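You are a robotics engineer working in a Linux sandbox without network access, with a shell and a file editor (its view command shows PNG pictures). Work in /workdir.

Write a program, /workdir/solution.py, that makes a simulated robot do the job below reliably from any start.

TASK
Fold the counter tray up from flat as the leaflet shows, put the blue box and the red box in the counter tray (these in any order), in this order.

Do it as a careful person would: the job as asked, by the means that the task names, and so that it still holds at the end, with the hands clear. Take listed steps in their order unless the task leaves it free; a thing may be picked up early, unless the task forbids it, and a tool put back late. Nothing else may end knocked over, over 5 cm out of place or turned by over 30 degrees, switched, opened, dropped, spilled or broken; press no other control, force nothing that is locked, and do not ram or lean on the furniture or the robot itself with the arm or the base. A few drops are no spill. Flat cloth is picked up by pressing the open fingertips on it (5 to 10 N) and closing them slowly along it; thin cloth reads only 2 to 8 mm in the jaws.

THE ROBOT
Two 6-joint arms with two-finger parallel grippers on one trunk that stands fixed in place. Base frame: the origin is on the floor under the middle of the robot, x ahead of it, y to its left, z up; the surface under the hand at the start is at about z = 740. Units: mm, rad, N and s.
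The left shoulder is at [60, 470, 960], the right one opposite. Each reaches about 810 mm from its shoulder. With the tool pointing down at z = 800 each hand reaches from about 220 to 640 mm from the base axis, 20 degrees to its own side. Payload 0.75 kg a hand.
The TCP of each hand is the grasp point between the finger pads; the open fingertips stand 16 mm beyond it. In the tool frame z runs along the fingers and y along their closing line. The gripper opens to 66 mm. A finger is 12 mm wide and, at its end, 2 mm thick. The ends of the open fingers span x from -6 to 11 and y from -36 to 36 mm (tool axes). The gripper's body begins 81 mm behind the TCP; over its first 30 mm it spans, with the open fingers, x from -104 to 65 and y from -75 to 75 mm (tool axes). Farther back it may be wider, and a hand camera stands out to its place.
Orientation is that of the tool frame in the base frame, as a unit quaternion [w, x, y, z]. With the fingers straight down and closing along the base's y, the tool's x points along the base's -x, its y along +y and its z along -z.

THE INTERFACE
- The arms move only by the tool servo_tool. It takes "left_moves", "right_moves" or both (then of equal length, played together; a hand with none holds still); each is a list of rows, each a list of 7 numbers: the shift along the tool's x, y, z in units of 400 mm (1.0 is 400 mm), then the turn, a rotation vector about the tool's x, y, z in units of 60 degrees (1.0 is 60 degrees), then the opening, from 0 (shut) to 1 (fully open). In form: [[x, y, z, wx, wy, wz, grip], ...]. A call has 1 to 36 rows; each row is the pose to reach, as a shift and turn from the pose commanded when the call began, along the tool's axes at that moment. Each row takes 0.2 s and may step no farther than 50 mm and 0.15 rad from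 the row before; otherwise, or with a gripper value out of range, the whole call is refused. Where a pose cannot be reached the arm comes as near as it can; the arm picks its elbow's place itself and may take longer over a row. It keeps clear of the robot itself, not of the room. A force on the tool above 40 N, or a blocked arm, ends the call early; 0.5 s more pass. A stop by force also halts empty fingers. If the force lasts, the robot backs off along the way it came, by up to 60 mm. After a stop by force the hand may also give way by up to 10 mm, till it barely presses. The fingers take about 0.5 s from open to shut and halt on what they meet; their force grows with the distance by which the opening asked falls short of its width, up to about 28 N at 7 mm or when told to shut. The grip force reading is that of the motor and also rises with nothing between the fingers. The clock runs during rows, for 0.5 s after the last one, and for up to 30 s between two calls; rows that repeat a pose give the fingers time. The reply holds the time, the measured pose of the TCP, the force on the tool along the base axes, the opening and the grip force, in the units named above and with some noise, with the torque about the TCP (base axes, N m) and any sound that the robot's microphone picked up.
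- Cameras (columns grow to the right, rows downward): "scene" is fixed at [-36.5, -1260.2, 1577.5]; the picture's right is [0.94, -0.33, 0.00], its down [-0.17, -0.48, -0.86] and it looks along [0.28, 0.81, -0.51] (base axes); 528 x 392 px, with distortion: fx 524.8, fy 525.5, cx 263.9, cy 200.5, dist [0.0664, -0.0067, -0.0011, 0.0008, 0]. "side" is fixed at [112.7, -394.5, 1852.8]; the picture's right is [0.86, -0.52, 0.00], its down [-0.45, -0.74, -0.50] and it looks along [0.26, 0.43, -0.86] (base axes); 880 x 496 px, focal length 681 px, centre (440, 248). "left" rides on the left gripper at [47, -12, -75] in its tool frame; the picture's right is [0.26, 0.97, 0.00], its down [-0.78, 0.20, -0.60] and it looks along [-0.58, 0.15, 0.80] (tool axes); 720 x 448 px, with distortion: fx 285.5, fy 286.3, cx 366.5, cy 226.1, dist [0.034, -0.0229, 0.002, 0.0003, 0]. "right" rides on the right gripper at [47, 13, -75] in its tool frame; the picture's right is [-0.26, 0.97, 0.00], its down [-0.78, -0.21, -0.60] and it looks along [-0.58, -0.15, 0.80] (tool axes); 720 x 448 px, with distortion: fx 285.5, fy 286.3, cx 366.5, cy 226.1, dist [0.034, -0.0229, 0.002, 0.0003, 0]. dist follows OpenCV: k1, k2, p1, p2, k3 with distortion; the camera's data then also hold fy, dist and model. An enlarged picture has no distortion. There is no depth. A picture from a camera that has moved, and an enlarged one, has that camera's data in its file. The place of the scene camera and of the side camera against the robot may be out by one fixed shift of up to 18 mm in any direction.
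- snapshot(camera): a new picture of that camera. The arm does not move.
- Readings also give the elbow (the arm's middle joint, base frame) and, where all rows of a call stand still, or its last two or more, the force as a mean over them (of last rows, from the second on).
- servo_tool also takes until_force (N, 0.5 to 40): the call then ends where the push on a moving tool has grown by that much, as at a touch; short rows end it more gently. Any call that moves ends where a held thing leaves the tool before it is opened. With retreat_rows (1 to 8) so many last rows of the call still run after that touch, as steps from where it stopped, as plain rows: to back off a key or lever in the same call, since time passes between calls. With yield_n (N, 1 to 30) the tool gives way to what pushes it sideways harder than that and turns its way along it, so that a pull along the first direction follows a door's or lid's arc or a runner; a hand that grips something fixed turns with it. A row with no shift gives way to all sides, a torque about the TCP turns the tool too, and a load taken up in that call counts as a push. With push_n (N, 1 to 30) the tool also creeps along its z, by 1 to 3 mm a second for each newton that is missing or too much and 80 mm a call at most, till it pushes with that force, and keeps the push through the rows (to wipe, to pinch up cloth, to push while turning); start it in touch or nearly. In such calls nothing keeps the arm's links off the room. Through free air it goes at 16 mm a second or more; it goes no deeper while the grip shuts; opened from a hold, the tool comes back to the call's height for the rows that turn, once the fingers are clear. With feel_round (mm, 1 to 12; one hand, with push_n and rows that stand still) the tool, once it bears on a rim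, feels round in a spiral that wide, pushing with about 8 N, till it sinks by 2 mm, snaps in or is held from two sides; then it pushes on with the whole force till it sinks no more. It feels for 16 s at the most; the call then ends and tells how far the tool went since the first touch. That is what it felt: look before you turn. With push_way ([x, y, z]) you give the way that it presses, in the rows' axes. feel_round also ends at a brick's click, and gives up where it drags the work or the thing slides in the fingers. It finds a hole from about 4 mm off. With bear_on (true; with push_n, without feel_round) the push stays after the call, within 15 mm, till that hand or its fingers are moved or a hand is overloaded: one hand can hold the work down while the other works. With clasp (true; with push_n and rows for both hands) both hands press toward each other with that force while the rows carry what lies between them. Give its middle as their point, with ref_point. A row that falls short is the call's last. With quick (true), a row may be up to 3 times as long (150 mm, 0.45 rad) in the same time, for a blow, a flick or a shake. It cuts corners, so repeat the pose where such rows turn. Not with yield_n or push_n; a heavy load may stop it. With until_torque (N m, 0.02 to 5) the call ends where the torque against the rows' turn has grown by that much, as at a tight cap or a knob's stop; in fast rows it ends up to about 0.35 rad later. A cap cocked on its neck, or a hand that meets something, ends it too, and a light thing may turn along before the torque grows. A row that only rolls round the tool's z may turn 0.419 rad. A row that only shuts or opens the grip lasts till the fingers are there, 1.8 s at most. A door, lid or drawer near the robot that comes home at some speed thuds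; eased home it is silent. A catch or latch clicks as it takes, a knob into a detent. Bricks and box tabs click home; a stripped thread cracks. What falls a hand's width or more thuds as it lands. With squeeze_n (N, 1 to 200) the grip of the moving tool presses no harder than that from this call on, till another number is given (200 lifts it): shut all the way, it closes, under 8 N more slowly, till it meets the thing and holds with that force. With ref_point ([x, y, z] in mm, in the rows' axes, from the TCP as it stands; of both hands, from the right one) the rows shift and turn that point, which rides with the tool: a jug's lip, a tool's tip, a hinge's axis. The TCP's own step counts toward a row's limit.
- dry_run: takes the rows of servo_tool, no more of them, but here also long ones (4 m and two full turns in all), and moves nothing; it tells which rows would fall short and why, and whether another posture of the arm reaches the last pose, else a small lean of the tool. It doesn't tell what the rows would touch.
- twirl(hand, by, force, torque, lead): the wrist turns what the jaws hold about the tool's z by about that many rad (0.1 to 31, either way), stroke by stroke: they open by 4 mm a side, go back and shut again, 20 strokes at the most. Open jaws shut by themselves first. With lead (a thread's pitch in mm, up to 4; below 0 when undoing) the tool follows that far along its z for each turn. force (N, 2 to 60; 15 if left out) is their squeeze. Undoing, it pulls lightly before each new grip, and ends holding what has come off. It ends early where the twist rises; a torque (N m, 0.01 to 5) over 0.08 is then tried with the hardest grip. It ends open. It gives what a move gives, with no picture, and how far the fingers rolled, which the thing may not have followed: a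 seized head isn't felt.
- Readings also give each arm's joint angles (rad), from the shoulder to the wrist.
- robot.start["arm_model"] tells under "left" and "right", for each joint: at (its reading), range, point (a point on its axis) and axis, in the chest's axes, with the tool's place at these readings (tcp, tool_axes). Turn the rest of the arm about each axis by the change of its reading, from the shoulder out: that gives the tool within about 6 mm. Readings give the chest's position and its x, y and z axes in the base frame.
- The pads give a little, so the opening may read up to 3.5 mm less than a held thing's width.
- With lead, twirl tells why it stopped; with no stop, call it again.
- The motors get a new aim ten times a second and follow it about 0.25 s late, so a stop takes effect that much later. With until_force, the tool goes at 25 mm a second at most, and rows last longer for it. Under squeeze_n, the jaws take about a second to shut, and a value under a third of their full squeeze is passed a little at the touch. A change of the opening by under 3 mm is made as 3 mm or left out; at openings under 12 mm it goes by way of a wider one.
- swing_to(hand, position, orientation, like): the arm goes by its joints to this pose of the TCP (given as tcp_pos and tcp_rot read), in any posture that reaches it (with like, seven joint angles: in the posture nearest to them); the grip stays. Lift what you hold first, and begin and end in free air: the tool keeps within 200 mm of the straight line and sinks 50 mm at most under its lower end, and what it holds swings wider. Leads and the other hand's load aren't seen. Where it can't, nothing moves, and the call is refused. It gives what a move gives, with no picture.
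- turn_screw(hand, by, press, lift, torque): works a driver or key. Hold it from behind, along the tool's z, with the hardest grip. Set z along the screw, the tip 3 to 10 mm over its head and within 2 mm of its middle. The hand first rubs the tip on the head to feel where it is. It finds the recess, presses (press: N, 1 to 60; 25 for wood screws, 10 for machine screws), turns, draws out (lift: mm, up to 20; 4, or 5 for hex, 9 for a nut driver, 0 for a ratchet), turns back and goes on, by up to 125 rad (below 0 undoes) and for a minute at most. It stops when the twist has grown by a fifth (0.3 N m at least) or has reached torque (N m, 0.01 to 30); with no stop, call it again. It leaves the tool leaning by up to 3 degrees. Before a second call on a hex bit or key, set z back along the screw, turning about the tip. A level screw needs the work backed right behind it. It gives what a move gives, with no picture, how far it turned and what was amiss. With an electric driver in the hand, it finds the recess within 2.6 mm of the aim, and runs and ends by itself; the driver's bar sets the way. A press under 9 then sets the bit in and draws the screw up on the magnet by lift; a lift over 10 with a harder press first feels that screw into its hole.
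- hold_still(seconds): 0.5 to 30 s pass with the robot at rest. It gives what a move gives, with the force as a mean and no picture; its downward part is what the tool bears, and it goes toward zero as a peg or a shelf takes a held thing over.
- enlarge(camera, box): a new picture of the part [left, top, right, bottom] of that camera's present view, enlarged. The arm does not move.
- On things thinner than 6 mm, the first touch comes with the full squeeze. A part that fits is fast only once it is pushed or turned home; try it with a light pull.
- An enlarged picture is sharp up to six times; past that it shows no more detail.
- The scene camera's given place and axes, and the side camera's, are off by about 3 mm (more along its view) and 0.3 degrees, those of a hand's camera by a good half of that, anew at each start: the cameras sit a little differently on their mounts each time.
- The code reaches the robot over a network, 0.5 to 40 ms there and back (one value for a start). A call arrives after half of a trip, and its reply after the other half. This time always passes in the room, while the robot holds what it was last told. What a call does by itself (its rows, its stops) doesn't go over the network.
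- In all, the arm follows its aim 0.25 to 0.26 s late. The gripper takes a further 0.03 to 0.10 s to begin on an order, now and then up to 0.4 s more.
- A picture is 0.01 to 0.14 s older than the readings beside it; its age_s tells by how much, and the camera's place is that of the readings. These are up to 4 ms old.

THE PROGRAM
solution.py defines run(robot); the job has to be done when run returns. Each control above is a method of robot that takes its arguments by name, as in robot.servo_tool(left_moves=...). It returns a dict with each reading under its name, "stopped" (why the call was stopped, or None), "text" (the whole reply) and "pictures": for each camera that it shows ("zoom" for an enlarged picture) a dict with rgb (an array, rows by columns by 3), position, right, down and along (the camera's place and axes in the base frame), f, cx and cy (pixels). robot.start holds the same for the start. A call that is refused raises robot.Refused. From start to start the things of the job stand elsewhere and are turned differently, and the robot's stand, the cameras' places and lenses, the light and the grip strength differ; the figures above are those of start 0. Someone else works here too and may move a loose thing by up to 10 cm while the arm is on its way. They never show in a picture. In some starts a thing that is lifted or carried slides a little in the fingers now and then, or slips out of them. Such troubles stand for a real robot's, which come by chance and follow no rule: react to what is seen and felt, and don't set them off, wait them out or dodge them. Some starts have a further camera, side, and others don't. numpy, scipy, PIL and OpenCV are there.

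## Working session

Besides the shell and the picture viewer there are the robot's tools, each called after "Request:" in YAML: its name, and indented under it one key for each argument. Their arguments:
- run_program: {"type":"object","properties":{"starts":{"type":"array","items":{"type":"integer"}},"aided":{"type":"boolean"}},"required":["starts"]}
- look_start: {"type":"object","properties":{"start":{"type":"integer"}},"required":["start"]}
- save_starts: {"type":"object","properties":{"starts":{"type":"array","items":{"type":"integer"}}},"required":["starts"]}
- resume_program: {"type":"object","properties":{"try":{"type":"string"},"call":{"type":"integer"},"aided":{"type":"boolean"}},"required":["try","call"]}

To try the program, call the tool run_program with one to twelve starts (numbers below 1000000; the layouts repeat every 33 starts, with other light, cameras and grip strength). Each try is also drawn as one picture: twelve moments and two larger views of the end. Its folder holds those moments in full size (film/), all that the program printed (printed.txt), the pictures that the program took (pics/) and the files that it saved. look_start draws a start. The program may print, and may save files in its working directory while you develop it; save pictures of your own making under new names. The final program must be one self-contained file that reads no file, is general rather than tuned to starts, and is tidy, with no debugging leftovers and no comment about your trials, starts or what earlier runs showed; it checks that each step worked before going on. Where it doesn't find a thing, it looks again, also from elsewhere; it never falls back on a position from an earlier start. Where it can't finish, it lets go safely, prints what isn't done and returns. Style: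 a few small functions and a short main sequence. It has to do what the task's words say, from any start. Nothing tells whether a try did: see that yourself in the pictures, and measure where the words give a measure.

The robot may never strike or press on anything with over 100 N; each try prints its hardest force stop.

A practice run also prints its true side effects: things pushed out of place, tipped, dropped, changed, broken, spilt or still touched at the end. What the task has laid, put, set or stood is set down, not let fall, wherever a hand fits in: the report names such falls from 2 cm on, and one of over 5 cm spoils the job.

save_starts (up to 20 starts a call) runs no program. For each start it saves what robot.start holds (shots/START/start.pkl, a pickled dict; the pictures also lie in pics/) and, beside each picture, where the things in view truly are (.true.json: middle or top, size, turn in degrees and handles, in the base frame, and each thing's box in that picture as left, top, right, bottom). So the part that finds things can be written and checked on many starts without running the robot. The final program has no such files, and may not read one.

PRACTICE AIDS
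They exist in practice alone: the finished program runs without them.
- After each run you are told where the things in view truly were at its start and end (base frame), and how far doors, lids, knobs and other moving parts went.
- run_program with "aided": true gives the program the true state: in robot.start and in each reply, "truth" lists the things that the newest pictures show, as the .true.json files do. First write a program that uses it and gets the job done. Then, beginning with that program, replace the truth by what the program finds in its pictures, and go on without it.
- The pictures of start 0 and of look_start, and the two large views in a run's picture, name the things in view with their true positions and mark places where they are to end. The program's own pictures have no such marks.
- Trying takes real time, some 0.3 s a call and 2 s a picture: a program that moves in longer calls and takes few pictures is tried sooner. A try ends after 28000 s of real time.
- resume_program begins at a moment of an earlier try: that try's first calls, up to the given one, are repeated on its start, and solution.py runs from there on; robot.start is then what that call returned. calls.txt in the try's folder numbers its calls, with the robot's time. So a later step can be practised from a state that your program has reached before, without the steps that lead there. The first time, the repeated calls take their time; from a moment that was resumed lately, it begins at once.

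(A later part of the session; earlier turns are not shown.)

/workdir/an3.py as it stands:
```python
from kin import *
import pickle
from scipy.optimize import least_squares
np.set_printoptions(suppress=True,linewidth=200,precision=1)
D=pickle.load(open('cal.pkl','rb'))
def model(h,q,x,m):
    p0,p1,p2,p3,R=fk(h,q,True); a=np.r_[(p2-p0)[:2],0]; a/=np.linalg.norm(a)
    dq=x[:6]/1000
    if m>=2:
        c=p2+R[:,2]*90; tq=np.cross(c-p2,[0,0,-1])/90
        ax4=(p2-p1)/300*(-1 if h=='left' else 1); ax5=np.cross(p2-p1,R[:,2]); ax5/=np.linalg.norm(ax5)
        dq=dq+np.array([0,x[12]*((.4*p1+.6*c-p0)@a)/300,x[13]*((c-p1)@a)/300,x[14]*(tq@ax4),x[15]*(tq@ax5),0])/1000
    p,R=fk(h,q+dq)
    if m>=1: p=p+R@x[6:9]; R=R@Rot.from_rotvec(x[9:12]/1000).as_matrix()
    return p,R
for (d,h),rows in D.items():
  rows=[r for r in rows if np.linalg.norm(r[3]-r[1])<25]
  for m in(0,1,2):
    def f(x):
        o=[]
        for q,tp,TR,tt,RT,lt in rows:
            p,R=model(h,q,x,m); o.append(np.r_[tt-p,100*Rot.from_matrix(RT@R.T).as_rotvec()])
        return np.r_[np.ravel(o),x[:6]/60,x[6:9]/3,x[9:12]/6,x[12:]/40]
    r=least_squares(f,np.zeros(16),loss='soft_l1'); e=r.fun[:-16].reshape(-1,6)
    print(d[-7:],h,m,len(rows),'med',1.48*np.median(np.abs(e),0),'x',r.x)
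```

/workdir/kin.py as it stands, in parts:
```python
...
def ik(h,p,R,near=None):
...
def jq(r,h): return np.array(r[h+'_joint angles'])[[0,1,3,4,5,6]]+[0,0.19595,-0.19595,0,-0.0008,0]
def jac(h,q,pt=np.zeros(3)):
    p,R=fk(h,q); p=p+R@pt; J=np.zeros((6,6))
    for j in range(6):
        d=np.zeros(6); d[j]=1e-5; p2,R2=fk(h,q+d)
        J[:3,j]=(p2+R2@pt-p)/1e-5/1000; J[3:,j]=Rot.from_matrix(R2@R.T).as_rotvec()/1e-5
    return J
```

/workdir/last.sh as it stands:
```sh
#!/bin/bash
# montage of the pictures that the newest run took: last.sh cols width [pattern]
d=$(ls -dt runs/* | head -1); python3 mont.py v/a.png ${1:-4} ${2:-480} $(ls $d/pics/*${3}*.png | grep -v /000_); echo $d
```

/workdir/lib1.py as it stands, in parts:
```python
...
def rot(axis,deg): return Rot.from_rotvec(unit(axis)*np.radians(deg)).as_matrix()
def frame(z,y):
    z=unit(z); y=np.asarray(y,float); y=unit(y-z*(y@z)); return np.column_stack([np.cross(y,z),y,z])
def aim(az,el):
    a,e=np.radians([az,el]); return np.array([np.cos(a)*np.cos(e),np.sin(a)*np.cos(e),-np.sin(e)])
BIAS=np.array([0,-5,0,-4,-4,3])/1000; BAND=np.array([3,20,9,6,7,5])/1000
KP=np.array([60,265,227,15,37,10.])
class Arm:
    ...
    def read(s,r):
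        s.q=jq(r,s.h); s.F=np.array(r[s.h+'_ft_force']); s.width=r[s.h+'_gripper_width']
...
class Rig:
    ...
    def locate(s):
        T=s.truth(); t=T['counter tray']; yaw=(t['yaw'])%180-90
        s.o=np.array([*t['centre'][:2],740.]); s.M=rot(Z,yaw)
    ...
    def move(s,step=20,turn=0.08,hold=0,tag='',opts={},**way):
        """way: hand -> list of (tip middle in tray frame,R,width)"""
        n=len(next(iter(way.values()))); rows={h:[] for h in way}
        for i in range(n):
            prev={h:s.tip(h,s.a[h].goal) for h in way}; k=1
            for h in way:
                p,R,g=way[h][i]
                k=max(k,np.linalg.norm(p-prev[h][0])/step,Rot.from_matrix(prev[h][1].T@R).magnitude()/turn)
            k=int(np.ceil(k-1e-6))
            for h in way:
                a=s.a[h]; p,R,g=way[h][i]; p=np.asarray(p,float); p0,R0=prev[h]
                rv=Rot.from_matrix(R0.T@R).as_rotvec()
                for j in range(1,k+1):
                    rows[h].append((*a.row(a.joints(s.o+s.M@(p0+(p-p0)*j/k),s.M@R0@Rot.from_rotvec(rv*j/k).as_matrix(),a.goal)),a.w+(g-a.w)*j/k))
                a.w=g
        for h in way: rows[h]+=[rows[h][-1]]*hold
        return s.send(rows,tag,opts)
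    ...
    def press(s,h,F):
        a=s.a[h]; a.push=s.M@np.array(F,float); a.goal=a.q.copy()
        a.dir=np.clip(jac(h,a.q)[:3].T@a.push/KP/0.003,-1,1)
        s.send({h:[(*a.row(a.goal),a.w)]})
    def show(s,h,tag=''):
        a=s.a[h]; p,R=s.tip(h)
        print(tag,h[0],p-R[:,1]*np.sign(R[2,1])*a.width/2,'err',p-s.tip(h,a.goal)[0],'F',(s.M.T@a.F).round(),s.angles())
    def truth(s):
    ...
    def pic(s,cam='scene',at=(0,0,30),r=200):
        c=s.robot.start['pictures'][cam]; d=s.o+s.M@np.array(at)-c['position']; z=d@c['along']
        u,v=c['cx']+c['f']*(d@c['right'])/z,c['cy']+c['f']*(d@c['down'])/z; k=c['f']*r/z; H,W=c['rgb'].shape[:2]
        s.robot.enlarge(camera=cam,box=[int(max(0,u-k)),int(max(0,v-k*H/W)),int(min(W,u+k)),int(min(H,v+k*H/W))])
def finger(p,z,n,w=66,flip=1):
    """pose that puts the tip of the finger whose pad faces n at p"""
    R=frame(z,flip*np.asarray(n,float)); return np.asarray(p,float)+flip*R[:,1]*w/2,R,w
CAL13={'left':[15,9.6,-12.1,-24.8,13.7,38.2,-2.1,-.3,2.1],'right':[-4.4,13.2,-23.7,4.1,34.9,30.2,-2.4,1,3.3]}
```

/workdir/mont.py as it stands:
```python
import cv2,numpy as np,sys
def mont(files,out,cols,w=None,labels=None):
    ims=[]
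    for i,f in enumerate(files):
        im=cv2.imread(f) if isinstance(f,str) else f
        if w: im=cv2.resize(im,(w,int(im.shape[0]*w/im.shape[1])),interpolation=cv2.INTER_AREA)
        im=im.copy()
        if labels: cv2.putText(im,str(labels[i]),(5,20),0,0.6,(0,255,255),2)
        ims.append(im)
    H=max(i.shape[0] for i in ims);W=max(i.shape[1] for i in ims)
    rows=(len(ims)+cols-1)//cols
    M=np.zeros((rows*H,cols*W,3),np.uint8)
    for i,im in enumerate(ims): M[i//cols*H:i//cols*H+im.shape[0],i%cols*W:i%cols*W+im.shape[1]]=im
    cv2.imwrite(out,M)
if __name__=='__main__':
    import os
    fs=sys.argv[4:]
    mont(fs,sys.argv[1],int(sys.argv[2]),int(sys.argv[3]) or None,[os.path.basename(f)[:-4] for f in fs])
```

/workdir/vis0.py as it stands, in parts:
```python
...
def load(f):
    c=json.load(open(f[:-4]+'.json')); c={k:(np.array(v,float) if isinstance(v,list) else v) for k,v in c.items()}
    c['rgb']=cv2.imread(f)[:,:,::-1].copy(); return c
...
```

Request:
run_program:
  starts: [13]
  aided: true

```text
start 13: the program ran to its end; ended at 63 s after 46 calls; force stops 0; side effects: tray right side is still touched; tray left inner is still touched; picture: runs/014_start13/film.png
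truly, at the start (base frame, mm): counter tray middle [451.0, 4.0, 741.0], turned -77.0 degrees; blue box middle [276.0, 392.0, 761.0], turned -19.0 degrees; counter tray inside top [455.0, 5.0, 743.0], turned -77.0 degrees; red box middle [354.0, -208.0, 761.0], turned 110.0 degrees; counter tray right front ear middle [387.0, -129.0, 741.0], turned to 0.0 degrees (shut 90.0, open 0.0); counter tray right outer wall middle [478.0, -113.0, 741.0], turned to 0.0 degrees (shut 90.0, open 0.0); counter tray right wall top middle [485.0, -145.0, 741.0], turned to 0.0 degrees (shut 90.0, open 0.0); counter tray right inner wall middle [492.0, -176.0, 741.0], turned to 0.0 degrees (shut 90.0, open 0.0); counter tray front wall middle [360.0, -16.0, 741.0], turned to 0.0 degrees (shut 90.0, open 0.0); counter tray right back ear middle [566.0, -89.0, 741.0], turned to 0.0 degrees (shut 90.0, open 0.0); counter tray back wall middle [542.0, 24.0, 741.0], turned to 0.0 degrees (shut 90.0, open 0.0); counter tray left inner wall middle [411.0, 184.0, 741.0], turned to 0.0 degrees (shut 90.0, open 0.0); counter tray left wall top middle [418.0, 153.0, 741.0], turned to 0.0 degrees (shut 90.0, open 0.0); counter tray left front ear middle [336.0, 97.0, 741.0], turned to 0.0 degrees (shut 90.0, open 0.0); counter tray left outer wall middle [425.0, 121.0, 741.0], turned to 0.0 degrees (shut 90.0, open 0.0); counter tray left back ear middle [515.0, 137.0, 741.0], turned to 0.0 degrees (shut 90.0, open 0.0)
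truly, at the end (base frame, mm): counter tray middle [450.0, 4.0, 742.0], turned -77.0 degrees; blue box middle [276.0, 392.0, 761.0], turned -19.0 degrees; counter tray inside top [454.0, 5.0, 743.0], turned -77.0 degrees; red box middle [354.0, -208.0, 761.0], turned 110.0 degrees; counter tray left wall top middle [416.0, 153.0, 741.0], turned to -0.5 degrees (shut 90.0, open 0.0); counter tray right outer wall middle [477.0, -113.0, 741.0], turned to -0.0 degrees (shut 90.0, open 0.0); counter tray right wall top middle [484.0, -144.0, 741.0], turned to 0.5 degrees (shut 90.0, open 0.0); counter tray left inner wall middle [409.0, 184.0, 741.0], turned to 0.6 degrees (shut 90.0, open 0.0); counter tray left outer wall middle [423.0, 121.0, 742.0], turned to -0.1 degrees (shut 90.0, open 0.0); counter tray right inner wall middle [491.0, -175.0, 742.0], turned to -0.0 degrees (shut 90.0, open 0.0); counter tray right front ear middle [386.0, -129.0, 742.0], turned to 0.0 degrees (shut 90.0, open 0.0); counter tray left front ear middle [334.0, 97.0, 742.0], turned to -0.0 degrees (shut 90.0, open 0.0); counter tray right back ear middle [565.0, -88.0, 742.0], turned to 0.0 degrees (shut 90.0, open 0.0); counter tray left back ear middle [513.0, 138.0, 742.0], turned to -0.0 degrees (shut 90.0, open 0.0); counter tray front wall middle [359.0, -17.0, 742.0], turned to 0.0 degrees (shut 90.0, open 0.0); counter tray back wall middle [541.0, 25.0, 742.0], turned to -0.0 degrees (shut 90.0, open 0.0)
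truly, parts that move: counter tray right front ear turns from 90 (shut) to 0 (open) degrees: 0 at the start, 0 to 0 on the way, 0 at the end; counter tray right outer wall turns from 90 (shut) to 0 (open) degrees: 0 at the start, 0 to 0 on the way, -0 at the end; counter tray right wall top turns from 90 (shut) to 0 (open) degrees: 0 at the start, 0 to 0.5 on the way, 0.5 at the end; counter tray right inner wall turns from 90 (shut) to 0 (open) degrees: 0 at the start, 0 to 0 on the way, -0 at the end; counter tray front wall turns from 90 (shut) to 0 (open) degrees: 0 at the start, 0 to 0 on the way, 0 at the end; counter tray right back ear turns from 90 (shut) to 0 (open) degrees: 0 at the start, 0 to 0 on the way, 0 at the end; counter tray back wall turns from 90 (shut) to 0 (open) degrees: 0 at the start, 0 to 0 on the way, -0 at the end; counter tray left inner wall turns from 90 (shut) to 0 (open) degrees: 0 at the start, 0 to 0.7 on the way, 0.6 at the end
```

```bash
cd /workdir; cat > an7.py <<'E'
from kin import *
import pickle,glob,sys
np.set_printoptions(suppress=True,linewidth=200,precision=2)
L=pickle.load(open('runs/014_start13/log.pkl','rb'))
for h in('left','right'):
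    C=[];Q=[];T=[];F=[]
    for tag,r,cmd in L:
        if tag!='id': continue
        q=jq(r,h); Q.append(q); C.append(ik(h,*cmd[h][0],q)); F.append(np.r_[r[h+'_ft_force'],r[h+'_torque']]); T.append(-jac(h,q).T@F[-1])
    C,Q,T=map(np.array,(C,Q,T)); print(h,np.mean(F,0),np.std(F,0))
    for j in range(6):
        e=C[:,j]-Q[:,j]; k=np.polyfit(e,T[:,j],1); print(j,k,'sd T %.2f res %.2f  sdC %.1f sdQ %.1f'%(T[:,j].std(),np.std(T[:,j]-np.polyval(k,e)),C[:,j].std()*1e3,Q[:,j].std()*1e3))
    for i in range(8): print(' '.join('%4.0f'%x for x in (C[i]-Q.mean(0))*1000),'|',' '.join('%4.0f'%x for x in (Q[i]-Q.mean(0))*1000),'|',' '.join('%5.1f'%x for x in T[i]))
E
python3 an7.py
```

```text
left [ 1.37 -2.97 21.51 -0.07  0.24  0.09] [4.22 4.25 5.   0.22 0.5  0.25]
0 [152.94  -0.12] sd T 1.16 res 0.37  sdC 7.8 sdQ 1.8
1 [190.28   1.81] sd T 1.94 res 1.44  sdC 6.7 sdQ 1.4
2 [315.81  -0.2 ] sd T 2.10 res 1.59  sdC 5.0 sdQ 3.0
3 [38.81 -0.48] sd T 0.44 res 0.24  sdC 11.8 sdQ 8.2
4 [91.75  0.92] sd T 1.03 res 0.57  sdC 8.1 sdQ 5.6
5 [12.79  0.02] sd T 0.24 res 0.12  sdC 17.7 sdQ 13.1
  -1   38   12  -24   12   13 |    0    2   -5   -4  -11   30 |   0.1   7.9   6.9  -0.9   2.3  -0.4
   6   32   23  -17   14   -9 |    4    2   -5  -16   -9   37 |   1.0   8.5   9.6  -0.8   3.7  -0.4
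  -1   41   27   15    8   -2 |    0    2   -3    3   -4   10 |  -0.1   8.6   7.4  -0.2   2.7   0.2
  -5   53   26  -10    5  -22 |    0    2   -1    3   -5    5 |  -0.5  13.5  10.7  -1.3   2.7  -0.4
 -17   51   24  -15   14  -38 |    0    2   -1    3   -5    3 |  -2.8  10.7   8.2  -1.5   2.2  -0.4
  -8   36   13   -1   -3   -1 |    0    2   -5    5   -2    3 |  -1.3   6.8   2.3  -0.4  -0.1  -0.0
  -7   54   20   -7    6   18 |    2    2   -5   -2   -2   12 |  -0.9  12.2   7.3  -0.7   1.2   0.1
  -7   49   23   13   -9    2 |   -1    1    2   17  -11   -7 |  -1.3  11.9   6.1  -0.4   1.1   0.0
right [ 1.5   3.39 21.52  0.16  0.68 -0.15] [4.68 3.2  3.31 0.1  0.33 0.23]
0 [166.02   0.31] sd T 1.51 res 0.57  sdC 9.3 sdQ 2.2
1 [145.21   3.64] sd T 1.57 res 1.24  sdC 6.5 sdQ 2.9
2 [162.92   2.96] sd T 1.79 res 1.58  sdC 4.9 sdQ 5.2
3 [33.93 -1.07] sd T 0.42 res 0.27  sdC 11.9 sdQ 8.2
4 [86.22  0.19] sd T 0.84 res 0.60  sdC 8.0 sdQ 4.2
5 [11.46 -0.14] sd T 0.18 res 0.11  sdC 18.3 sdQ 12.9
  -4   55   22  -13    0  -61 |   -0    4   -4   16    5  -18 |  -1.0  10.5   6.7  -2.2  -0.2  -0.6
 -14   47   14  -46   -4  -22 |    2    4   -6    2    1    5 |  -2.0   9.6   6.4  -2.4  -0.6  -0.7
  -2   47   16  -22   -9  -42 |    2    2   -6    6    1  -18 |   0.1  11.0   6.4  -1.8  -0.4  -0.4
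  -5   45   20  -15  -18  -24 |    2    2   -2   11   -4   -8 |  -0.0  11.5   7.3  -1.9  -0.4  -0.4
 -12   41   21  -19  -17  -58 |    2    2   -1   11   -4  -11 |  -2.1   9.4   6.2  -2.2  -0.5  -0.6
 -17   60   20  -47   -6   -5 |    2    2   -2   -5   -2   22 |  -3.4  11.1   6.8  -2.6  -0.7  -0.6
   6   48   26  -31   -9  -14 |    3    2   -4   -7   -4   24 |   1.2  11.8   8.7  -2.2   0.8  -0.5
   5   60   14  -16    5   -3 |   -0    4   -4    4    1   13 |   0.5  10.7   5.0  -1.3  -0.4  -0.2
```

```bash
cd /workdir; cat >> an7.py <<'E'
    A=np.c_[C-Q,np.ones(len(C))]; K=np.linalg.lstsq(A,T,rcond=None)[0]; print(K.T.round(),(T-A@K).std(0))
    print(np.corrcoef((T-A@K).T))
E
sed -i '/for i in range(8)/d' an7.py; python3 an7.py | grep -v 'sd T'
```

```text
left [ 1.37 -2.97 21.51 -0.07  0.24  0.09] [4.22 4.25 5.   0.22 0.5  0.25]
[[143. -12.  12.  14.  14.  -2.   0.]
 [ 95. 220. 211. -48. -55.  13.  -4.]
 [ 83.  99. 296. -56.  70.  -0.  -5.]
 [ 13.  -6. -16.  28.   8.  12.   0.]
 [ 25.   1. 108.  -8.  72.  -3.  -1.]
 [ -7.   1.   2.  14.   2.  11.  -0.]] [0.31 1.16 1.19 0.14 0.4  0.05]
[[ 1.    0.36  0.42 -0.03  0.28 -0.18]
 [ 0.36  1.    0.76 -0.21  0.39  0.11]
 [ 0.42  0.76  1.   -0.41  0.85  0.31]
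 [-0.03 -0.21 -0.41  1.   -0.15  0.07]
 [ 0.28  0.39  0.85 -0.15  1.    0.29]
 [-0.18  0.11  0.31  0.07  0.29  1.  ]]
right [ 1.5   3.39 21.52  0.16  0.68 -0.15] [4.68 3.2  3.31 0.1  0.33 0.23]
[[167. -10.   8.  -7.   6.  -6.   0.]
 [ 72. 132.  72. -44. -72.  -8.   1.]
 [ 68.  21. 129. -90.  25.   0.   1.]
 [  9.  -6. -25.  30.  -0.  10.   0.]
 [ 39. -27.  54. -21.  61.   3.  -0.]
 [ -2.   3.   2.  11.   4.  11.   0.]] [0.55 0.93 1.14 0.15 0.36 0.05]
[[ 1.    0.75  0.73 -0.51  0.55  0.04]
 [ 0.75  1.    0.81 -0.64  0.43  0.25]
 [ 0.73  0.81  1.   -0.9   0.86  0.32]
 [-0.51 -0.64 -0.9   1.   -0.81 -0.05]
 [ 0.55  0.43  0.86 -0.81  1.    0.35]
 [ 0.04  0.25  0.32 -0.05  0.35  1.  ]]
```

```bash
cd /workdir
python3 - <<'E'
s=open('lib1.py').read()
s=s.replace("KP=np.array([60,265,227,15,37,10.])","KP=np.array([160,220,380,50,110,22.])")
s=s.replace("                p,R,g=way[h][i]\n","                p,R,g=way[h][i][:3]\n")
s=s.replace("a=s.a[h]; p,R,g=way[h][i]; p=np.asarray(p,float); p0,R0=prev[h]","a=s.a[h]; p,R,g=way[h][i][:3]; p=np.asarray(p,float); p0,R0=prev[h]; F0=a.push; F1=s.M@np.array(way[h][i][3],float) if len(way[h][i])>3 else 0*F0")
s=s.replace("                for j in range(1,k+1):\n                    rows","                for j in range(1,k+1):\n                    a.push=F0+(F1-F0)*j/k\n                    rows")
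s=s.replace("    R=frame(z,flip*np.asarray(n,float)); return np.asarray(p,float)+flip*R[:,1]*w/2,R,w","    R=frame(z,flip*np.asarray(n,float)); return np.asarray(p,float)+flip*R[:,1]*w/2+5*R[:,0]*np.clip(R[2,0]*10,-1,1),R,w")
s=s.replace("p-R[:,1]*np.sign(R[2,1])*a.width/2,'err'","p-R[:,1]*np.sign(R[2,1])*a.width/2-5*R[:,0]*np.clip(R[2,0]*10,-1,1),'w%.0f'%a.width,'err'")
open('lib1.py','w').write(s)
E
cat > e7.py <<'E'
def run(robot):
    G=Rig(robot,CAL13)
    H=frame(aim(85,50),aim(175,0))
    T=rot(Y,8); z=T@aim(-90,55); S=lambda x,zz,y=50:finger([x,y,zz],z,T@-X,66,-1)
    print(S(0,0)[1])
    G.move(right=[([0,-60,120],H,66)],left=[S(128,100)])
    G.move(right=[([0,-60,8],H,66)],left=[S(128,10)])
    for f in (10,22): G.press('right',[0,0,-f])
    G.show('right')
    G.move(left=[S(128,0)]); G.show('left')
    G.move(left=[S(118,0)],step=3); G.show('left')
    G.locate()
    def A(d,r=57,F=0):
        e=np.array([np.cos(np.radians(d)),0,np.sin(np.radians(d))]); return (*S(64+r*e[0],r*e[2]),-F*e)
    G.move(left=[A(0,F=12),A(0,F=12)]); G.show('left')
    G.move(left=[A(d,F=12) for d in(4,10,20,30,40)]); G.show('left',40)
    G.pic()
    G.move(left=[A(50,F=6),A(60,F=2),A(70,54)]); G.show('left',70)
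    G.move(left=[A(d,54) for d in(55,40,25,10)]); G.show('left','back')
    G.move(left=[A(d,r) for d,r in((25,52),(40,48),(60,45),(80,42),(100,42),(120,42))]); G.show('left',120)
    G.move(right=[([0,-60,30],H,66),([-60,-120,100],H,66)])
    for d in(135,150,160,166,172,178,184):
        G.move(left=[A(d,42)]); G.show('left',d)
    G.pic()
    G.move(left=[A(d,42) for d in(150,120,90,60,45)]); G.show('left','back')
    G.pic()
E
cat kin.py lib1.py e7.py > solution.py; python3 fake.py 13
```

```text
calls 20
left [ 0.5  0.3  0.9  0.   0.6 -1.4] [0.7 1.2 1.4 1.  1.5 0.6]
right [ 0.5  0.6  1.1  0.   0.7 -1.9] [0.8 1.2 1.6 0.9 1.4 0.7]
```

Request:
run_program:
  starts: [13]
  aided: true

```text
start 13: the program ran to its end; ended at 27 s after 23 calls; force stops 0; side effects: none; picture: runs/015_start13/film.png
truly, at the start (base frame, mm): counter tray middle [451.0, 4.0, 741.0], turned -77.0 degrees; blue box middle [276.0, 392.0, 761.0], turned -19.0 degrees; counter tray inside top [455.0, 5.0, 743.0], turned -77.0 degrees; red box middle [354.0, -208.0, 761.0], turned 110.0 degrees; counter tray right front ear middle [387.0, -129.0, 741.0], turned to 0.0 degrees (shut 90.0, open 0.0); counter tray right outer wall middle [478.0, -113.0, 741.0], turned to 0.0 degrees (shut 90.0, open 0.0); counter tray right wall top middle [485.0, -145.0, 741.0], turned to 0.0 degrees (shut 90.0, open 0.0); counter tray right inner wall middle [492.0, -176.0, 741.0], turned to 0.0 degrees (shut 90.0, open 0.0); counter tray front wall middle [360.0, -16.0, 741.0], turned to 0.0 degrees (shut 90.0, open 0.0); counter tray right back ear middle [566.0, -89.0, 741.0], turned to 0.0 degrees (shut 90.0, open 0.0); counter tray back wall middle [542.0, 24.0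, 741.0], turned to 0.0 degrees (shut 90.0, open 0.0); counter tray left inner wall middle [411.0, 184.0, 741.0], turned to 0.0 degrees (shut 90.0, open 0.0); counter tray left wall top middle [418.0, 153.0, 741.0], turned to 0.0 degrees (shut 90.0, open 0.0); counter tray left front ear middle [336.0, 97.0, 741.0], turned to 0.0 degrees (shut 90.0, open 0.0); counter tray left outer wall middle [425.0, 121.0, 741.0], turned to 0.0 degrees (shut 90.0, open 0.0); counter tray left back ear middle [515.0, 137.0, 741.0], turned to 0.0 degrees (shut 90.0, open 0.0)
truly, at the end (base frame, mm): counter tray middle [441.0, 1.0, 741.0], turned -72.0 degrees; blue box middle [276.0, 392.0, 761.0], turned -19.0 degrees; counter tray inside top [445.0, 2.0, 743.0], turned -72.0 degrees; red box middle [354.0, -208.0, 761.0], turned 110.0 degrees; counter tray back wall middle [530.0, 29.0, 742.0], turned to 0.1 degrees (shut 90.0, open 0.0); counter tray left back ear middle [494.0, 139.0, 742.0], turned to 0.0 degrees (shut 90.0, open 0.0); counter tray left outer wall middle [405.0, 115.0, 742.0], turned to 0.0 degrees (shut 90.0, open 0.0); counter tray right front ear middle [389.0, -137.0, 742.0], turned to 0.0 degrees (shut 90.0, open 0.0); counter tray right outer wall middle [478.0, -113.0, 742.0], turned to 0.0 degrees (shut 90.0, open 0.0); counter tray right wall top middle [487.0, -144.0, 742.0], turned to 0.0 degrees (shut 90.0, open 0.0); counter tray left wall top middle [395.0, 146.0, 742.0], turned to -0.0 degrees (shut 90.0, open 0.0); counter tray right inner wall middle [497.0, -175.0, 742.0], turned to 0.0 degrees (shut 90.0, open 0.0); counter tray left inner wall middle [386.0, 177.0, 742.0], turned to -0.0 degrees (shut 90.0, open 0.0); counter tray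 front wall middle [353.0, -27.0, 742.0], turned to 0.0 degrees (shut 90.0, open 0.0); counter tray right back ear middle [564.0, -82.0, 742.0], turned to 0.0 degrees (shut 90.0, open 0.0); counter tray left front ear middle [319.0, 84.0, 742.0], turned to 0.0 degrees (shut 90.0, open 0.0)
truly, parts that move: counter tray right front ear turns from 90 (shut) to 0 (open) degrees: 0 at the start, 0 to 0 on the way, 0 at the end; counter tray right outer wall turns from 90 (shut) to 0 (open) degrees: 0 at the start, 0 to 0 on the way, 0 at the end; counter tray right wall top turns from 90 (shut) to 0 (open) degrees: 0 at the start, 0 to 0 on the way, 0 at the end; counter tray right inner wall turns from 90 (shut) to 0 (open) degrees: 0 at the start, 0 to 0 on the way, 0 at the end; counter tray front wall turns from 90 (shut) to 0 (open) degrees: 0 at the start, 0 to 0 on the way, 0 at the end; counter tray right back ear turns from 90 (shut) to 0 (open) degrees: 0 at the start, 0 to 0 on the way, 0 at the end; counter tray back wall turns from 90 (shut) to 0 (open) degrees: 0 at the start, 0 to 9.1 on the way, 0.1 at the end; counter tray left inner wall turns from 90 (shut) to 0 (open) degrees: 0 at the start, 0 to 0 on the way, -0 at the end
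[[-0.1  1.  -0.1]
 [ 0.8  0.  -0.6]
 [-0.6 -0.1 -0.8]]
 r [-31.4 -61.7   2.2] w66 err [ 0.1 -0.4 -0.2] F [ 3.  3. 28.] N0 F0 L[0,0|-0,-0,-0] R[0,0|0,-0,-0] @[0. 0. 1.] 13 t0
 l [129.6  49.6  -1. ] w66 err [ 1.9 -0.6 -1.1] F [-10.  11.   9.] N0 F0 L[0,0|-0,-0,-0] R[0,0|0,-0,-0] @[0. 0. 1.] 13 t0
 l [124.7  51.    0.1] w66 err [ 6.7  0.7 -0.1] F [12. -8. -2.] N0 F0 L[0,0|-0,-0,-0] R[0,0|0,-0,-0] @[0. 0. 1.] 13 t0
 l [118.7  49.4   0.2] w66 err [-2.4 -0.3  0.2] F [3. 8. 7.] N0 F-0 L[0,0|-0,-0,-0] R[0,0|0,-0,-0] @[0. 0. 1.] 13 t0
40 l [104.   62.7   9.1] w66 err [ -3.5  12.6 -27.1] F [19. -6. -7.] N0 F9 L[0,0|0,-0,-0] R[0,0|0,-0,-0] @[-9.  3.  1.] 18 t0
70 l [82.8 49.9 44.5] w66 err [ 0.3 -0.2 -6.2] F [ 8. -9. -4.] N0 F0 L[0,0|0,-0,-0] R[0,0|0,-0,-0] @[-9.  3.  1.] 18 t0
back l [118.7  51.5   5.8] w66 err [ 1.5  1.3 -3.5] F [-8.  7.  4.] N0 F0 L[0,0|0,-0,-0] R[0,0|0,-0,-0] @[-9.  3.  1.] 18 t0
120 l [45.3 51.  30.2] w66 err [ 2.3  0.8 -6.1] F [ 8. -7. -5.] N0 F0 L[0,0|0,-0,-0] R[0,0|0,-0,-0] @[-9.  3.  1.] 18 t0
135 l [35.6 51.6 23.5] w66 err [ 1.2  1.4 -6.2] F [ 8. -8. -5.] N0 F0 L[0,0|0,-0,-0] R[0,0|0,-0,-0] @[-11.   1.   1.] 17 t0
150 l [29.4 50.4 17.5] w66 err [ 1.7  0.2 -3.6] F [ 2. -2.  4.] N0 F0 L[0,0|0,-0,-0] R[0,0|0,-0,-0] @[-11.   1.   1.] 17 t0
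160 l [26.9 50.4 10.1] w66 err [ 2.3  0.2 -4.3] F [ 2. -1.  2.] N0 F0 L[0,0|0,-0,-0] R[0,0|0,-0,-0] @[-11.   1.   1.] 17 t0
166 l [25.5 50.1  6.9] w66 err [ 2.2 -0.1 -3.3] F [ 2. -2.  3.] N0 F0 L[0,0|0,-0,-0] R[0,0|0,-0,-0] @[-11.   1.   1.] 17 t0
172 l [24.6 50.6  2.6] w66 err [ 2.1  0.5 -3.3] F [ 2. -1.  3.] N0 F0 L[0,0|0,-0,-0] R[0,0|0,-0,-0] @[-11.   1.   1.] 17 t0
178 l [25.2 49.5  2.9] w66 err [ 3.2 -0.6  1.3] F [-2.  4.  8.] N0 F0 L[0,0|0,-0,-0] R[0,0|0,-0,-0] @[-11.   1.   2.] 17 t0
184 l [26.  48.1  2.5] w66 err [ 4.1 -2.   5.1] F [-6.  9. 12.] N0 F0 L[0,0|0,-0,-0] R[0,0|0,0,0] @[-10.  -2.   1.] 17 t0
back l [95.  51.1 25.4] w66 err [ 1.2  1.1 -4.3] F [-8.  7.  3.] N0 F0 L[0,0|0,-0,-0] R[0,0|0,0,0] @[-10.  -1.   1.] 18 t0
```

```bash
cd /workdir; cat > lg.py <<'E'
from kin import *
import pickle,glob,sys,os
np.set_printoptions(suppress=True,linewidth=200,precision=1)
d=max(glob.glob('runs/*'),key=os.path.getmtime); h=sys.argv[1]
for i,(tag,r,cmd) in list(enumerate(pickle.load(open(d+'/log.pkl','rb'))))[int(sys.argv[2]):int(sys.argv[3])]:
    if 'time' not in r: continue
    q=jq(r,h); qc=ik(h,*cmd[h][0],q); f=lambda v,s='%4.0f':' '.join(s%x for x in v)
    print(i,r['time'],f(q,'%.2f'),'|lag',f((qc-q)*1000),'|T',f(-jac(h,q).T@np.r_[r[h+'_ft_force'],r[h+'_torque']],'%4.1f'),'|',cmd[h][0][0]-r[h+'_tcp_pos'],[l for l in r['text'].split('\n') if not l.startswith(('left','right','chest','time'))])
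E
python3 lg.py left 4 12; ./last.sh 2 500
```

```text
4 9.4 0.51 1.18 0.91 0.76 0.82 -1.26 |lag   -2    9    0    5  -10   -8 |T -0.7  2.3 -1.8  0.3 -2.4 -0.0 | [ 0.5  1.3 -5.5] []
5 10.7 0.52 1.16 0.96 0.78 0.78 -1.28 |lag   10  -32   22    7   -6   -8 |T  2.4  1.3  3.7 -0.2  2.5  0.1 | [-3.1 -5.3 12.8] []
6 11.6 0.52 1.16 0.96 0.78 0.80 -1.28 |lag   32   25   -4   -2   21   15 |T  4.4  4.0  1.6  0.5  0.8  0.1 | [-20.2 -12.6 -13.8] []
7 13.1 0.53 1.09 1.04 0.72 0.82 -1.23 |lag   37  -37   18   15   -0    2 |T  7.0 -0.7  3.7  0.6  3.9  0.0 | [-13.9 -18.8  17.6] []
8 14.3 0.57 0.99 1.14 0.76 0.77 -1.22 |lag    2  -41   20   11  -13  -11 |T  0.6 -0.8  2.2 -0.2  1.7  0.1 | [ 0.8 -2.  18.1] []
9 15.6 0.52 1.14 0.98 0.77 0.80 -1.26 |lag   -0    8   -7    3   -8   -6 |T -1.4 -0.1 -2.5  0.2 -2.1 -0.0 | [ 2.2 -0.1 -2.5] []
10 17.3 0.63 0.94 1.29 0.83 0.66 -1.28 |lag    5  -41   22   17  -12  -16 |T  1.5 -1.1  2.0 -0.1  1.6  0.0 | [-0.2 -3.1 17.5] []
11 19.6 0.63 0.94 1.30 0.84 0.66 -1.28 |lag    4  -39   16   13   -8  -14 |T  1.0 -1.0  1.8 -0.1  1.4  0.0 | [ 0.6 -3.3 17.9] []
runs/015_start13
```

View /workdir/v/a.png

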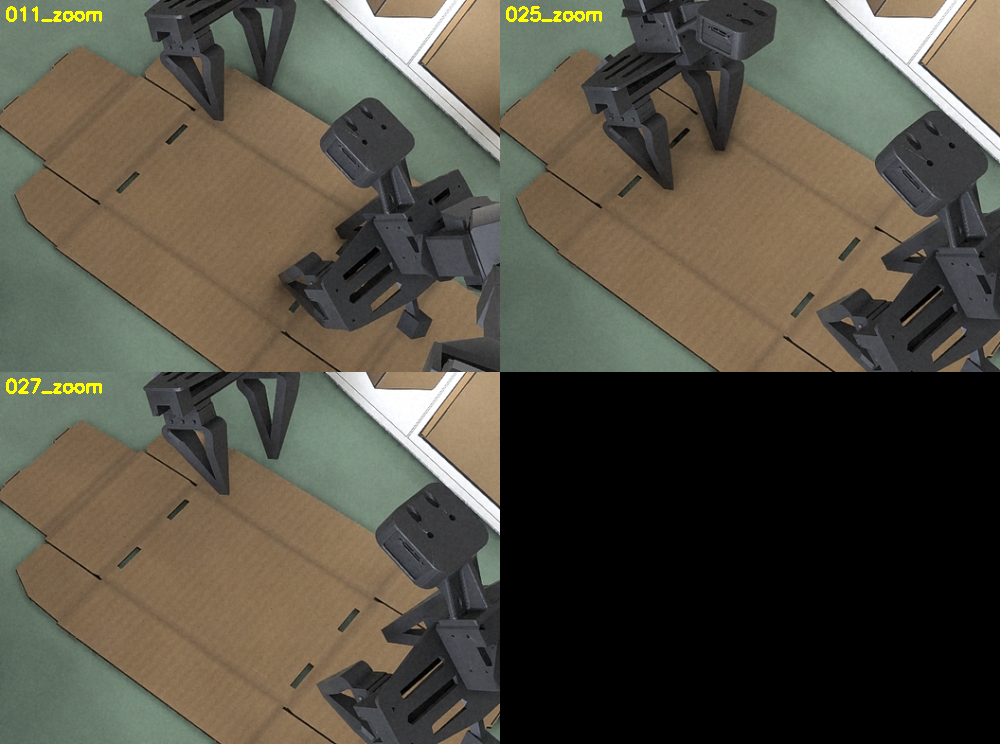

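```bash
cd /workdir
cat > e7.py <<'E'
def run(robot):
    G=Rig(robot,CAL13); BIAS[1]=-.014; BAND[1]=.024; BIAS[2]=.005; BAND[2]=.012
    H=frame(aim(85,50),aim(175,0))
    T=rot(Y,8); z=T@aim(-90,55); S=lambda x,zz,y=30:finger([x,y,zz],z,T@-X,66,-1)
    G.move(right=[([-10,-30,120],H,66)],left=[S(128,100,50)])
    G.move(right=[([-10,-20,8],H,66)],left=[S(128,10)])
    for f in (10,22): G.press('right',[0,0,-f])
    G.move(left=[S(128,0)])
    G.move(left=[S(118,0)],step=3); G.show('left')
    G.locate()
    def A(d,r=57,F=0,t=0):
        e=np.array([np.cos(np.radians(d)),0,np.sin(np.radians(d))]); return (*S(64+r*e[0],r*e[2]),-F*e+t*np.cross(e,Y))
    G.move(left=[A(0,F=12),A(0,F=12)]); G.show('left')
    G.move(left=[A(d,F=12,t=t) for d,t in((4,2),(10,5),(20,5),(30,6),(40,6))]); G.show('left',40)
    G.move(left=[A(50,F=8,t=6),A(60,F=4,t=6),A(70,54,t=6)]); G.show('left',70)
    G.pic()
    G.move(left=[A(d,54) for d in(55,40,25,10)]); G.show('left','back')
    G.move(left=[A(d,r,t=6*(d>30)) for d,r in((25,52),(40,48),(60,45),(80,42),(100,42),(120,42))]); G.show('left',120)
    G.move(right=[([0,-20,30],H,66),([-60,-120,100],H,66)])
    for d in(135,150,160,170,180,190,200,215):
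        G.move(left=[A(d,42,t=8) if d<185 else A(180,42,t=8+(d-180)*.4)]); G.show('left',d)
    G.pic()
    G.move(left=[A(d,42) for d in(150,120,90,60,45)]); G.show('left','back')
    G.pic()
E
cat kin.py lib1.py e7.py > solution.py; python3 fake.py 13
```

```text
calls 21
left [ 0.5  0.3  0.8  0.   0.6 -1.3] [0.7 1.2 1.3 0.9 1.5 0.6]
right [ 0.5  0.6  1.1  0.   0.7 -1.9] [0.8 1.2 1.6 0.9 1.4 0.7]
```

Request:
run_program:
  starts: [13]
  aided: true

```text
start 13: the program ran to its end; ended at 29 s after 24 calls; force stops 0; side effects: none; picture: runs/016_start13/film.png
truly, at the start (base frame, mm): counter tray middle [451.0, 4.0, 741.0], turned -77.0 degrees; blue box middle [276.0, 392.0, 761.0], turned -19.0 degrees; counter tray inside top [455.0, 5.0, 743.0], turned -77.0 degrees; red box middle [354.0, -208.0, 761.0], turned 110.0 degrees; counter tray right front ear middle [387.0, -129.0, 741.0], turned to 0.0 degrees (shut 90.0, open 0.0); counter tray right outer wall middle [478.0, -113.0, 741.0], turned to 0.0 degrees (shut 90.0, open 0.0); counter tray right wall top middle [485.0, -145.0, 741.0], turned to 0.0 degrees (shut 90.0, open 0.0); counter tray right inner wall middle [492.0, -176.0, 741.0], turned to 0.0 degrees (shut 90.0, open 0.0); counter tray front wall middle [360.0, -16.0, 741.0], turned to 0.0 degrees (shut 90.0, open 0.0); counter tray right back ear middle [566.0, -89.0, 741.0], turned to 0.0 degrees (shut 90.0, open 0.0); counter tray back wall middle [542.0, 24.0, 741.0], turned to 0.0 degrees (shut 90.0, open 0.0); counter tray left inner wall middle [411.0, 184.0, 741.0], turned to 0.0 degrees (shut 90.0, open 0.0); counter tray left wall top middle [418.0, 153.0, 741.0], turned to 0.0 degrees (shut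 90.0, open 0.0); counter tray left front ear middle [336.0, 97.0, 741.0], turned to 0.0 degrees (shut 90.0, open 0.0); counter tray left outer wall middle [425.0, 121.0, 741.0], turned to 0.0 degrees (shut 90.0, open 0.0); counter tray left back ear middle [515.0, 137.0, 741.0], turned to 0.0 degrees (shut 90.0, open 0.0)
truly, at the end (base frame, mm): counter tray middle [453.0, 1.0, 741.0], turned -76.0 degrees; blue box middle [276.0, 392.0, 761.0], turned -19.0 degrees; counter tray inside top [457.0, 2.0, 743.0], turned -76.0 degrees; red box middle [354.0, -208.0, 761.0], turned 110.0 degrees; counter tray back wall middle [543.0, 24.0, 742.0], turned to 0.1 degrees (shut 90.0, open 0.0); counter tray left back ear middle [513.0, 136.0, 742.0], turned to 0.0 degrees (shut 90.0, open 0.0); counter tray left outer wall middle [423.0, 118.0, 742.0], turned to 0.0 degrees (shut 90.0, open 0.0); counter tray right front ear middle [392.0, -134.0, 742.0], turned to 0.0 degrees (shut 90.0, open 0.0); counter tray right outer wall middle [482.0, -115.0, 742.0], turned to 0.0 degrees (shut 90.0, open 0.0); counter tray right wall top middle [490.0, -146.0, 742.0], turned to 0.0 degrees (shut 90.0, open 0.0); counter tray left wall top middle [415.0, 149.0, 742.0], turned to -0.0 degrees (shut 90.0, open 0.0); counter tray right inner wall middle [498.0, -177.0, 742.0], turned to 0.0 degrees (shut 90.0, open 0.0); counter tray left inner wall middle [408.0, 180.0, 742.0], turned to -0.0 degrees (shut 90.0, open 0.0); counter tray right back ear middle [570.0, -88.0, 742.0], turned to 0.0 degrees (shut 90.0, open 0.0); counter tray front wall middle [362.0, -21.0, 742.0], turned to 0.0 degrees (shut 90.0, open 0.0); counter tray left front ear middle [335.0, 91.0, 742.0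], turned to 0.0 degrees (shut 90.0, open 0.0)
truly, parts that move: counter tray right front ear turns from 90 (shut) to 0 (open) degrees: 0 at the start, 0 to 0 on the way, 0 at the end; counter tray right outer wall turns from 90 (shut) to 0 (open) degrees: 0 at the start, 0 to 0.1 on the way, 0 at the end; counter tray right wall top turns from 90 (shut) to 0 (open) degrees: 0 at the start, 0 to 0 on the way, 0 at the end; counter tray right inner wall turns from 90 (shut) to 0 (open) degrees: 0 at the start, 0 to 0 on the way, 0 at the end; counter tray front wall turns from 90 (shut) to 0 (open) degrees: 0 at the start, 0 to 0 on the way, 0 at the end; counter tray right back ear turns from 90 (shut) to 0 (open) degrees: 0 at the start, 0 to 0 on the way, 0 at the end; counter tray back wall turns from 90 (shut) to 0 (open) degrees: 0 at the start, 0 to 0.1 on the way, 0.1 at the end; counter tray left inner wall turns from 90 (shut) to 0 (open) degrees: 0 at the start, 0 to 0 on the way, -0 at the end
 l [121.7  31.3  -0.4] w66 err [ 3.6  1.3 -0.5] F [ 12. -10.  -4.] N0 F0 L[0,0|0,-0,-0] R[0,0|0,-0,-0] @[0. 0. 1.] 13 t0
 l [117.9  30.6  -0.6] w66 err [-3.1  0.9 -0.5] F [ 1. 10.  7.] N0 F-0 L[0,0|0,-0,-0] R[0,0|0,0,-0] @[0. 0. 1.] 13 t0
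40 l [76.8 22.7 19.2] w66 err [-30.7  -5.9 -16.2] F [ 10. -10.  -6.] N0 F0 L[0,0|0,-0,-0] R[0,0|0,0,0] @[-3. -1.  1.] 14 t0
70 l [71.7 24.3 49.9] w66 err [-10.8  -5.2  -0.5] F [  8. -10.  -5.] N0 F0 L[0,0|0,-0,-0] R[0,0|0,0,0] @[-3. -1.  1.] 14 t0
back l [119.6  31.8   8.5] w66 err [ 2.4  1.6 -0.8] F [-8.  8.  3.] N0 F0 L[0,0|0,-0,-0] R[0,0|0,0,0] @[-3. -1.  1.] 14 t0
120 l [32.3 29.8 26.5] w66 err [-10.7   0.3  -9.5] F [ 7. -9. -5.] N0 F0 L[0,0|0,-0,-0] R[0,0|0,0,0] @[-3. -1.  1.] 14 t0
135 l [19.2 32.2 15. ] w66 err [-15.1   2.7 -14.4] F [ 8. -8. -5.] N0 F0 L[0,0|0,-0,-0] R[0,0|0,0,0] @[-4. -2.  1.] 14 t0
150 l [16.2 34.3  3.5] w66 err [-11.4   4.8 -17.1] F [ 3. -1.  3.] N0 F0 L[0,0|0,-0,-0] R[0,0|0,0,0] @[-4. -2.  1.] 14 t0
160 l [17.6 33.   2.5] w66 err [ -6.7   3.3 -11.7] F [1. 1. 8.] N0 F0 L[0,0|0,-0,-0] R[0,0|0,0,0] @[-3. -3.  1.] 14 t0
170 l [18.6 32.3  1.8] w65 err [-3.7  2.6 -5.6] F [-2.  3. 14.] N0 F0 L[0,0|0,-0,-0] R[0,0|0,0,0] @[-2. -5.  1.] 14 t0
180 l [19.6 29.9  1.6] w65 err [-2.   0.3  1.3] F [-5.  7. 19.] N0 F0 L[0,0|0,-0,-0] R[0,0|0,0,0] @[ 1. -6.  1.] 14 t0
190 l [20.5 29.2  1.2] w65 err [-1.2 -0.4  0.7] F [-4.  6. 24.] N0 F0 L[0,0|0,-0,-0] R[0,0|0,0,0] @[ 1. -7.  1.] 14 t0
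200 l [21.4 29.1  1.4] w64 err [-0.1 -0.5  0.6] F [-1.  5. 30.] N0 F0 L[0,0|0,-0,-0] R[0,0|0,0,0] @[ 1. -7.  1.] 14 t0
215 l [21.4 28.9  2.4] w65 err [-0.2 -0.4  1.5] F [-2.  3. 31.] N0 F0 L[0,0|0,-0,-0] R[0,0|0,0,0] @[ 1. -7.  1.] 14 t0
back l [93.  31.1 27.1] w66 err [-0.8  1.1 -2.7] F [-9.  8.  3.] N0 F0 L[0,0|0,-0,-0] R[0,0|0,0,0] @[ 1. -3.  1.] 14 t0
```

```bash
cd /workdir
cat e3.py; python3 an3.py | grep ' 1 '; cat start0/pics/000_left.json; python3 -c "
import pickle
s=pickle.load(open('shots/31/start.pkl','rb')); print(s.keys()); print({k:v for k,v in s['pictures']['left'].items() if k!='rgb'}); print(s['text'][:200])"
```

```text
def run(robot):
    G=Rig(robot)
    rng=np.random.default_rng(1)
    T=G.truth()['counter tray']; c=np.array(T['centre'])
    D=frame([0,0,-1],[0,1,0])
    G.move(left=[(np.array([350,330,1000.]),D,1)],right=[(np.array([350,-330,1000.]),D,1)])
    for i in range(14):
        tg={}
        for h,s in(('left',1),('right',-1)):
            while True:
                p=np.array([rng.uniform(310,480),s*rng.uniform(110,260),rng.uniform(830,930)])
                az=np.radians(-s*rng.uniform(60,110)); el=np.radians(rng.uniform(30,75))
                z=np.array([np.cos(az)*np.cos(el),np.sin(az)*np.cos(el),-np.sin(el)])
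                R=frame(z,np.cross(Z,z))@rot(Z,-s*rng.uniform(60,150))
                q=ik(h,p,R,jq(G.last,h))
                if q is not None and q[2]>0.5 and q[4]>0.35: break
            tg[h]=(p,R,1)
        G.move(**{h:[tg[h]] for h in tg},tag='far')
        for sg in (1,-1):
            w={}
            for h in tg:
                q=ik(h,*tg[h][:2],jq(G.last,h))
                w[h]=[(*fk(h,q+sg*np.array([.02,.05,-.04,.04,.04,.06])),1)]
            G.move(**w,tag=str(sg))
            if sg==-1 or i<3:
              for h in tg: G.note(robot.snapshot(camera=h),'snap'+h)
start13 left 1 17 med [0.9 0.6 0.7 0.3 0.2 0.2] x [ 15.    9.6 -12.1 -24.8  13.7  38.2  -2.1  -0.3   2.1  -0.3  -0.6  -0.3   0.    0.    0.    0. ]
start13 right 1 17 med [0.7 0.6 1.2 0.6 0.6 0.3] x [ -4.4  13.2 -23.7   4.1  34.9  30.2  -2.4   1.    3.3   3.8   6.9   0.3   0.    0.    0.    0. ]
_start6 left 1 15 med [1.  1.  0.9 0.3 0.5 0.1] x [-10.2   4.2  -9.2  17.4  35.5  -6.1  -2.8   1.6   5.4  -1.    0.4   0.1   0.    0.    0.    0. ]
_start6 right 1 16 med [0.7 0.7 1.  0.4 0.5 0.1] x [-24.    4.6  -5.3  57.2   4.4 -31.4  -0.3  -0.3   0.9  -2.3   2.1  -0.3   0.    0.    0.    0. ]
{"position": [282.3, 121.4, 1090.5], "right": [-0.2548, 0.9669, 0.0132], "down": [0.7808, 0.1976, 0.5926], "along": [0.5705, 0.1613, -0.8053], "f": 285.5, "cx": 366.5, "cy": 226.1, "fy": 286.3, "dist": [0.034, -0.0229, 0.002, 0.0003, 0], "model": "radial", "age_s": 0.031}dict_keys(['stopped', 'text', 'time', 'left_tcp_pos', 'left_tcp_rot', 'left_ft_force', 'left_torque', 'left_gripper_width', 'left_grip_force', 'left_joint angles', 'left_elbow', 'right_tcp_pos', 'right_tcp_rot', 'right_ft_force', 'right_torque', 'right_gripper_width', 'right_grip_force', 'right_joint angles', 'right_elbow', 'chest position', 'chest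 axes', 'pictures', 'arm_model'])
{'position': array([ 312.4,  200.3, 1122.2]), 'right': array([-0.2549,  0.9669,  0.011 ]), 'down': array([0.7812, 0.1992, 0.5916]), 'along': array([ 0.5698,  0.1594, -0.8062]), 'f': 285.5, 'cx': 366.5, 'cy': 226.1, 'fy': 286.3, 'dist': array([ 0.034 , -0.0229,  0.002 ,  0.0003,  0.    ]), 'model': 'radial', 'age_s': 0.033}
time: 0.0
left_tcp_pos: [359.7, 213.8, 1046.1]
left_tcp_rot: [-0.004, 0.0, 1.0, 0.004]
left_ft_force: [-0.9, 0.9, 0.8]
left_torque: [-0.01, -0.01, 0.0]
left_gripper_width: 66.0
left_grip_force: 0.1
le
```

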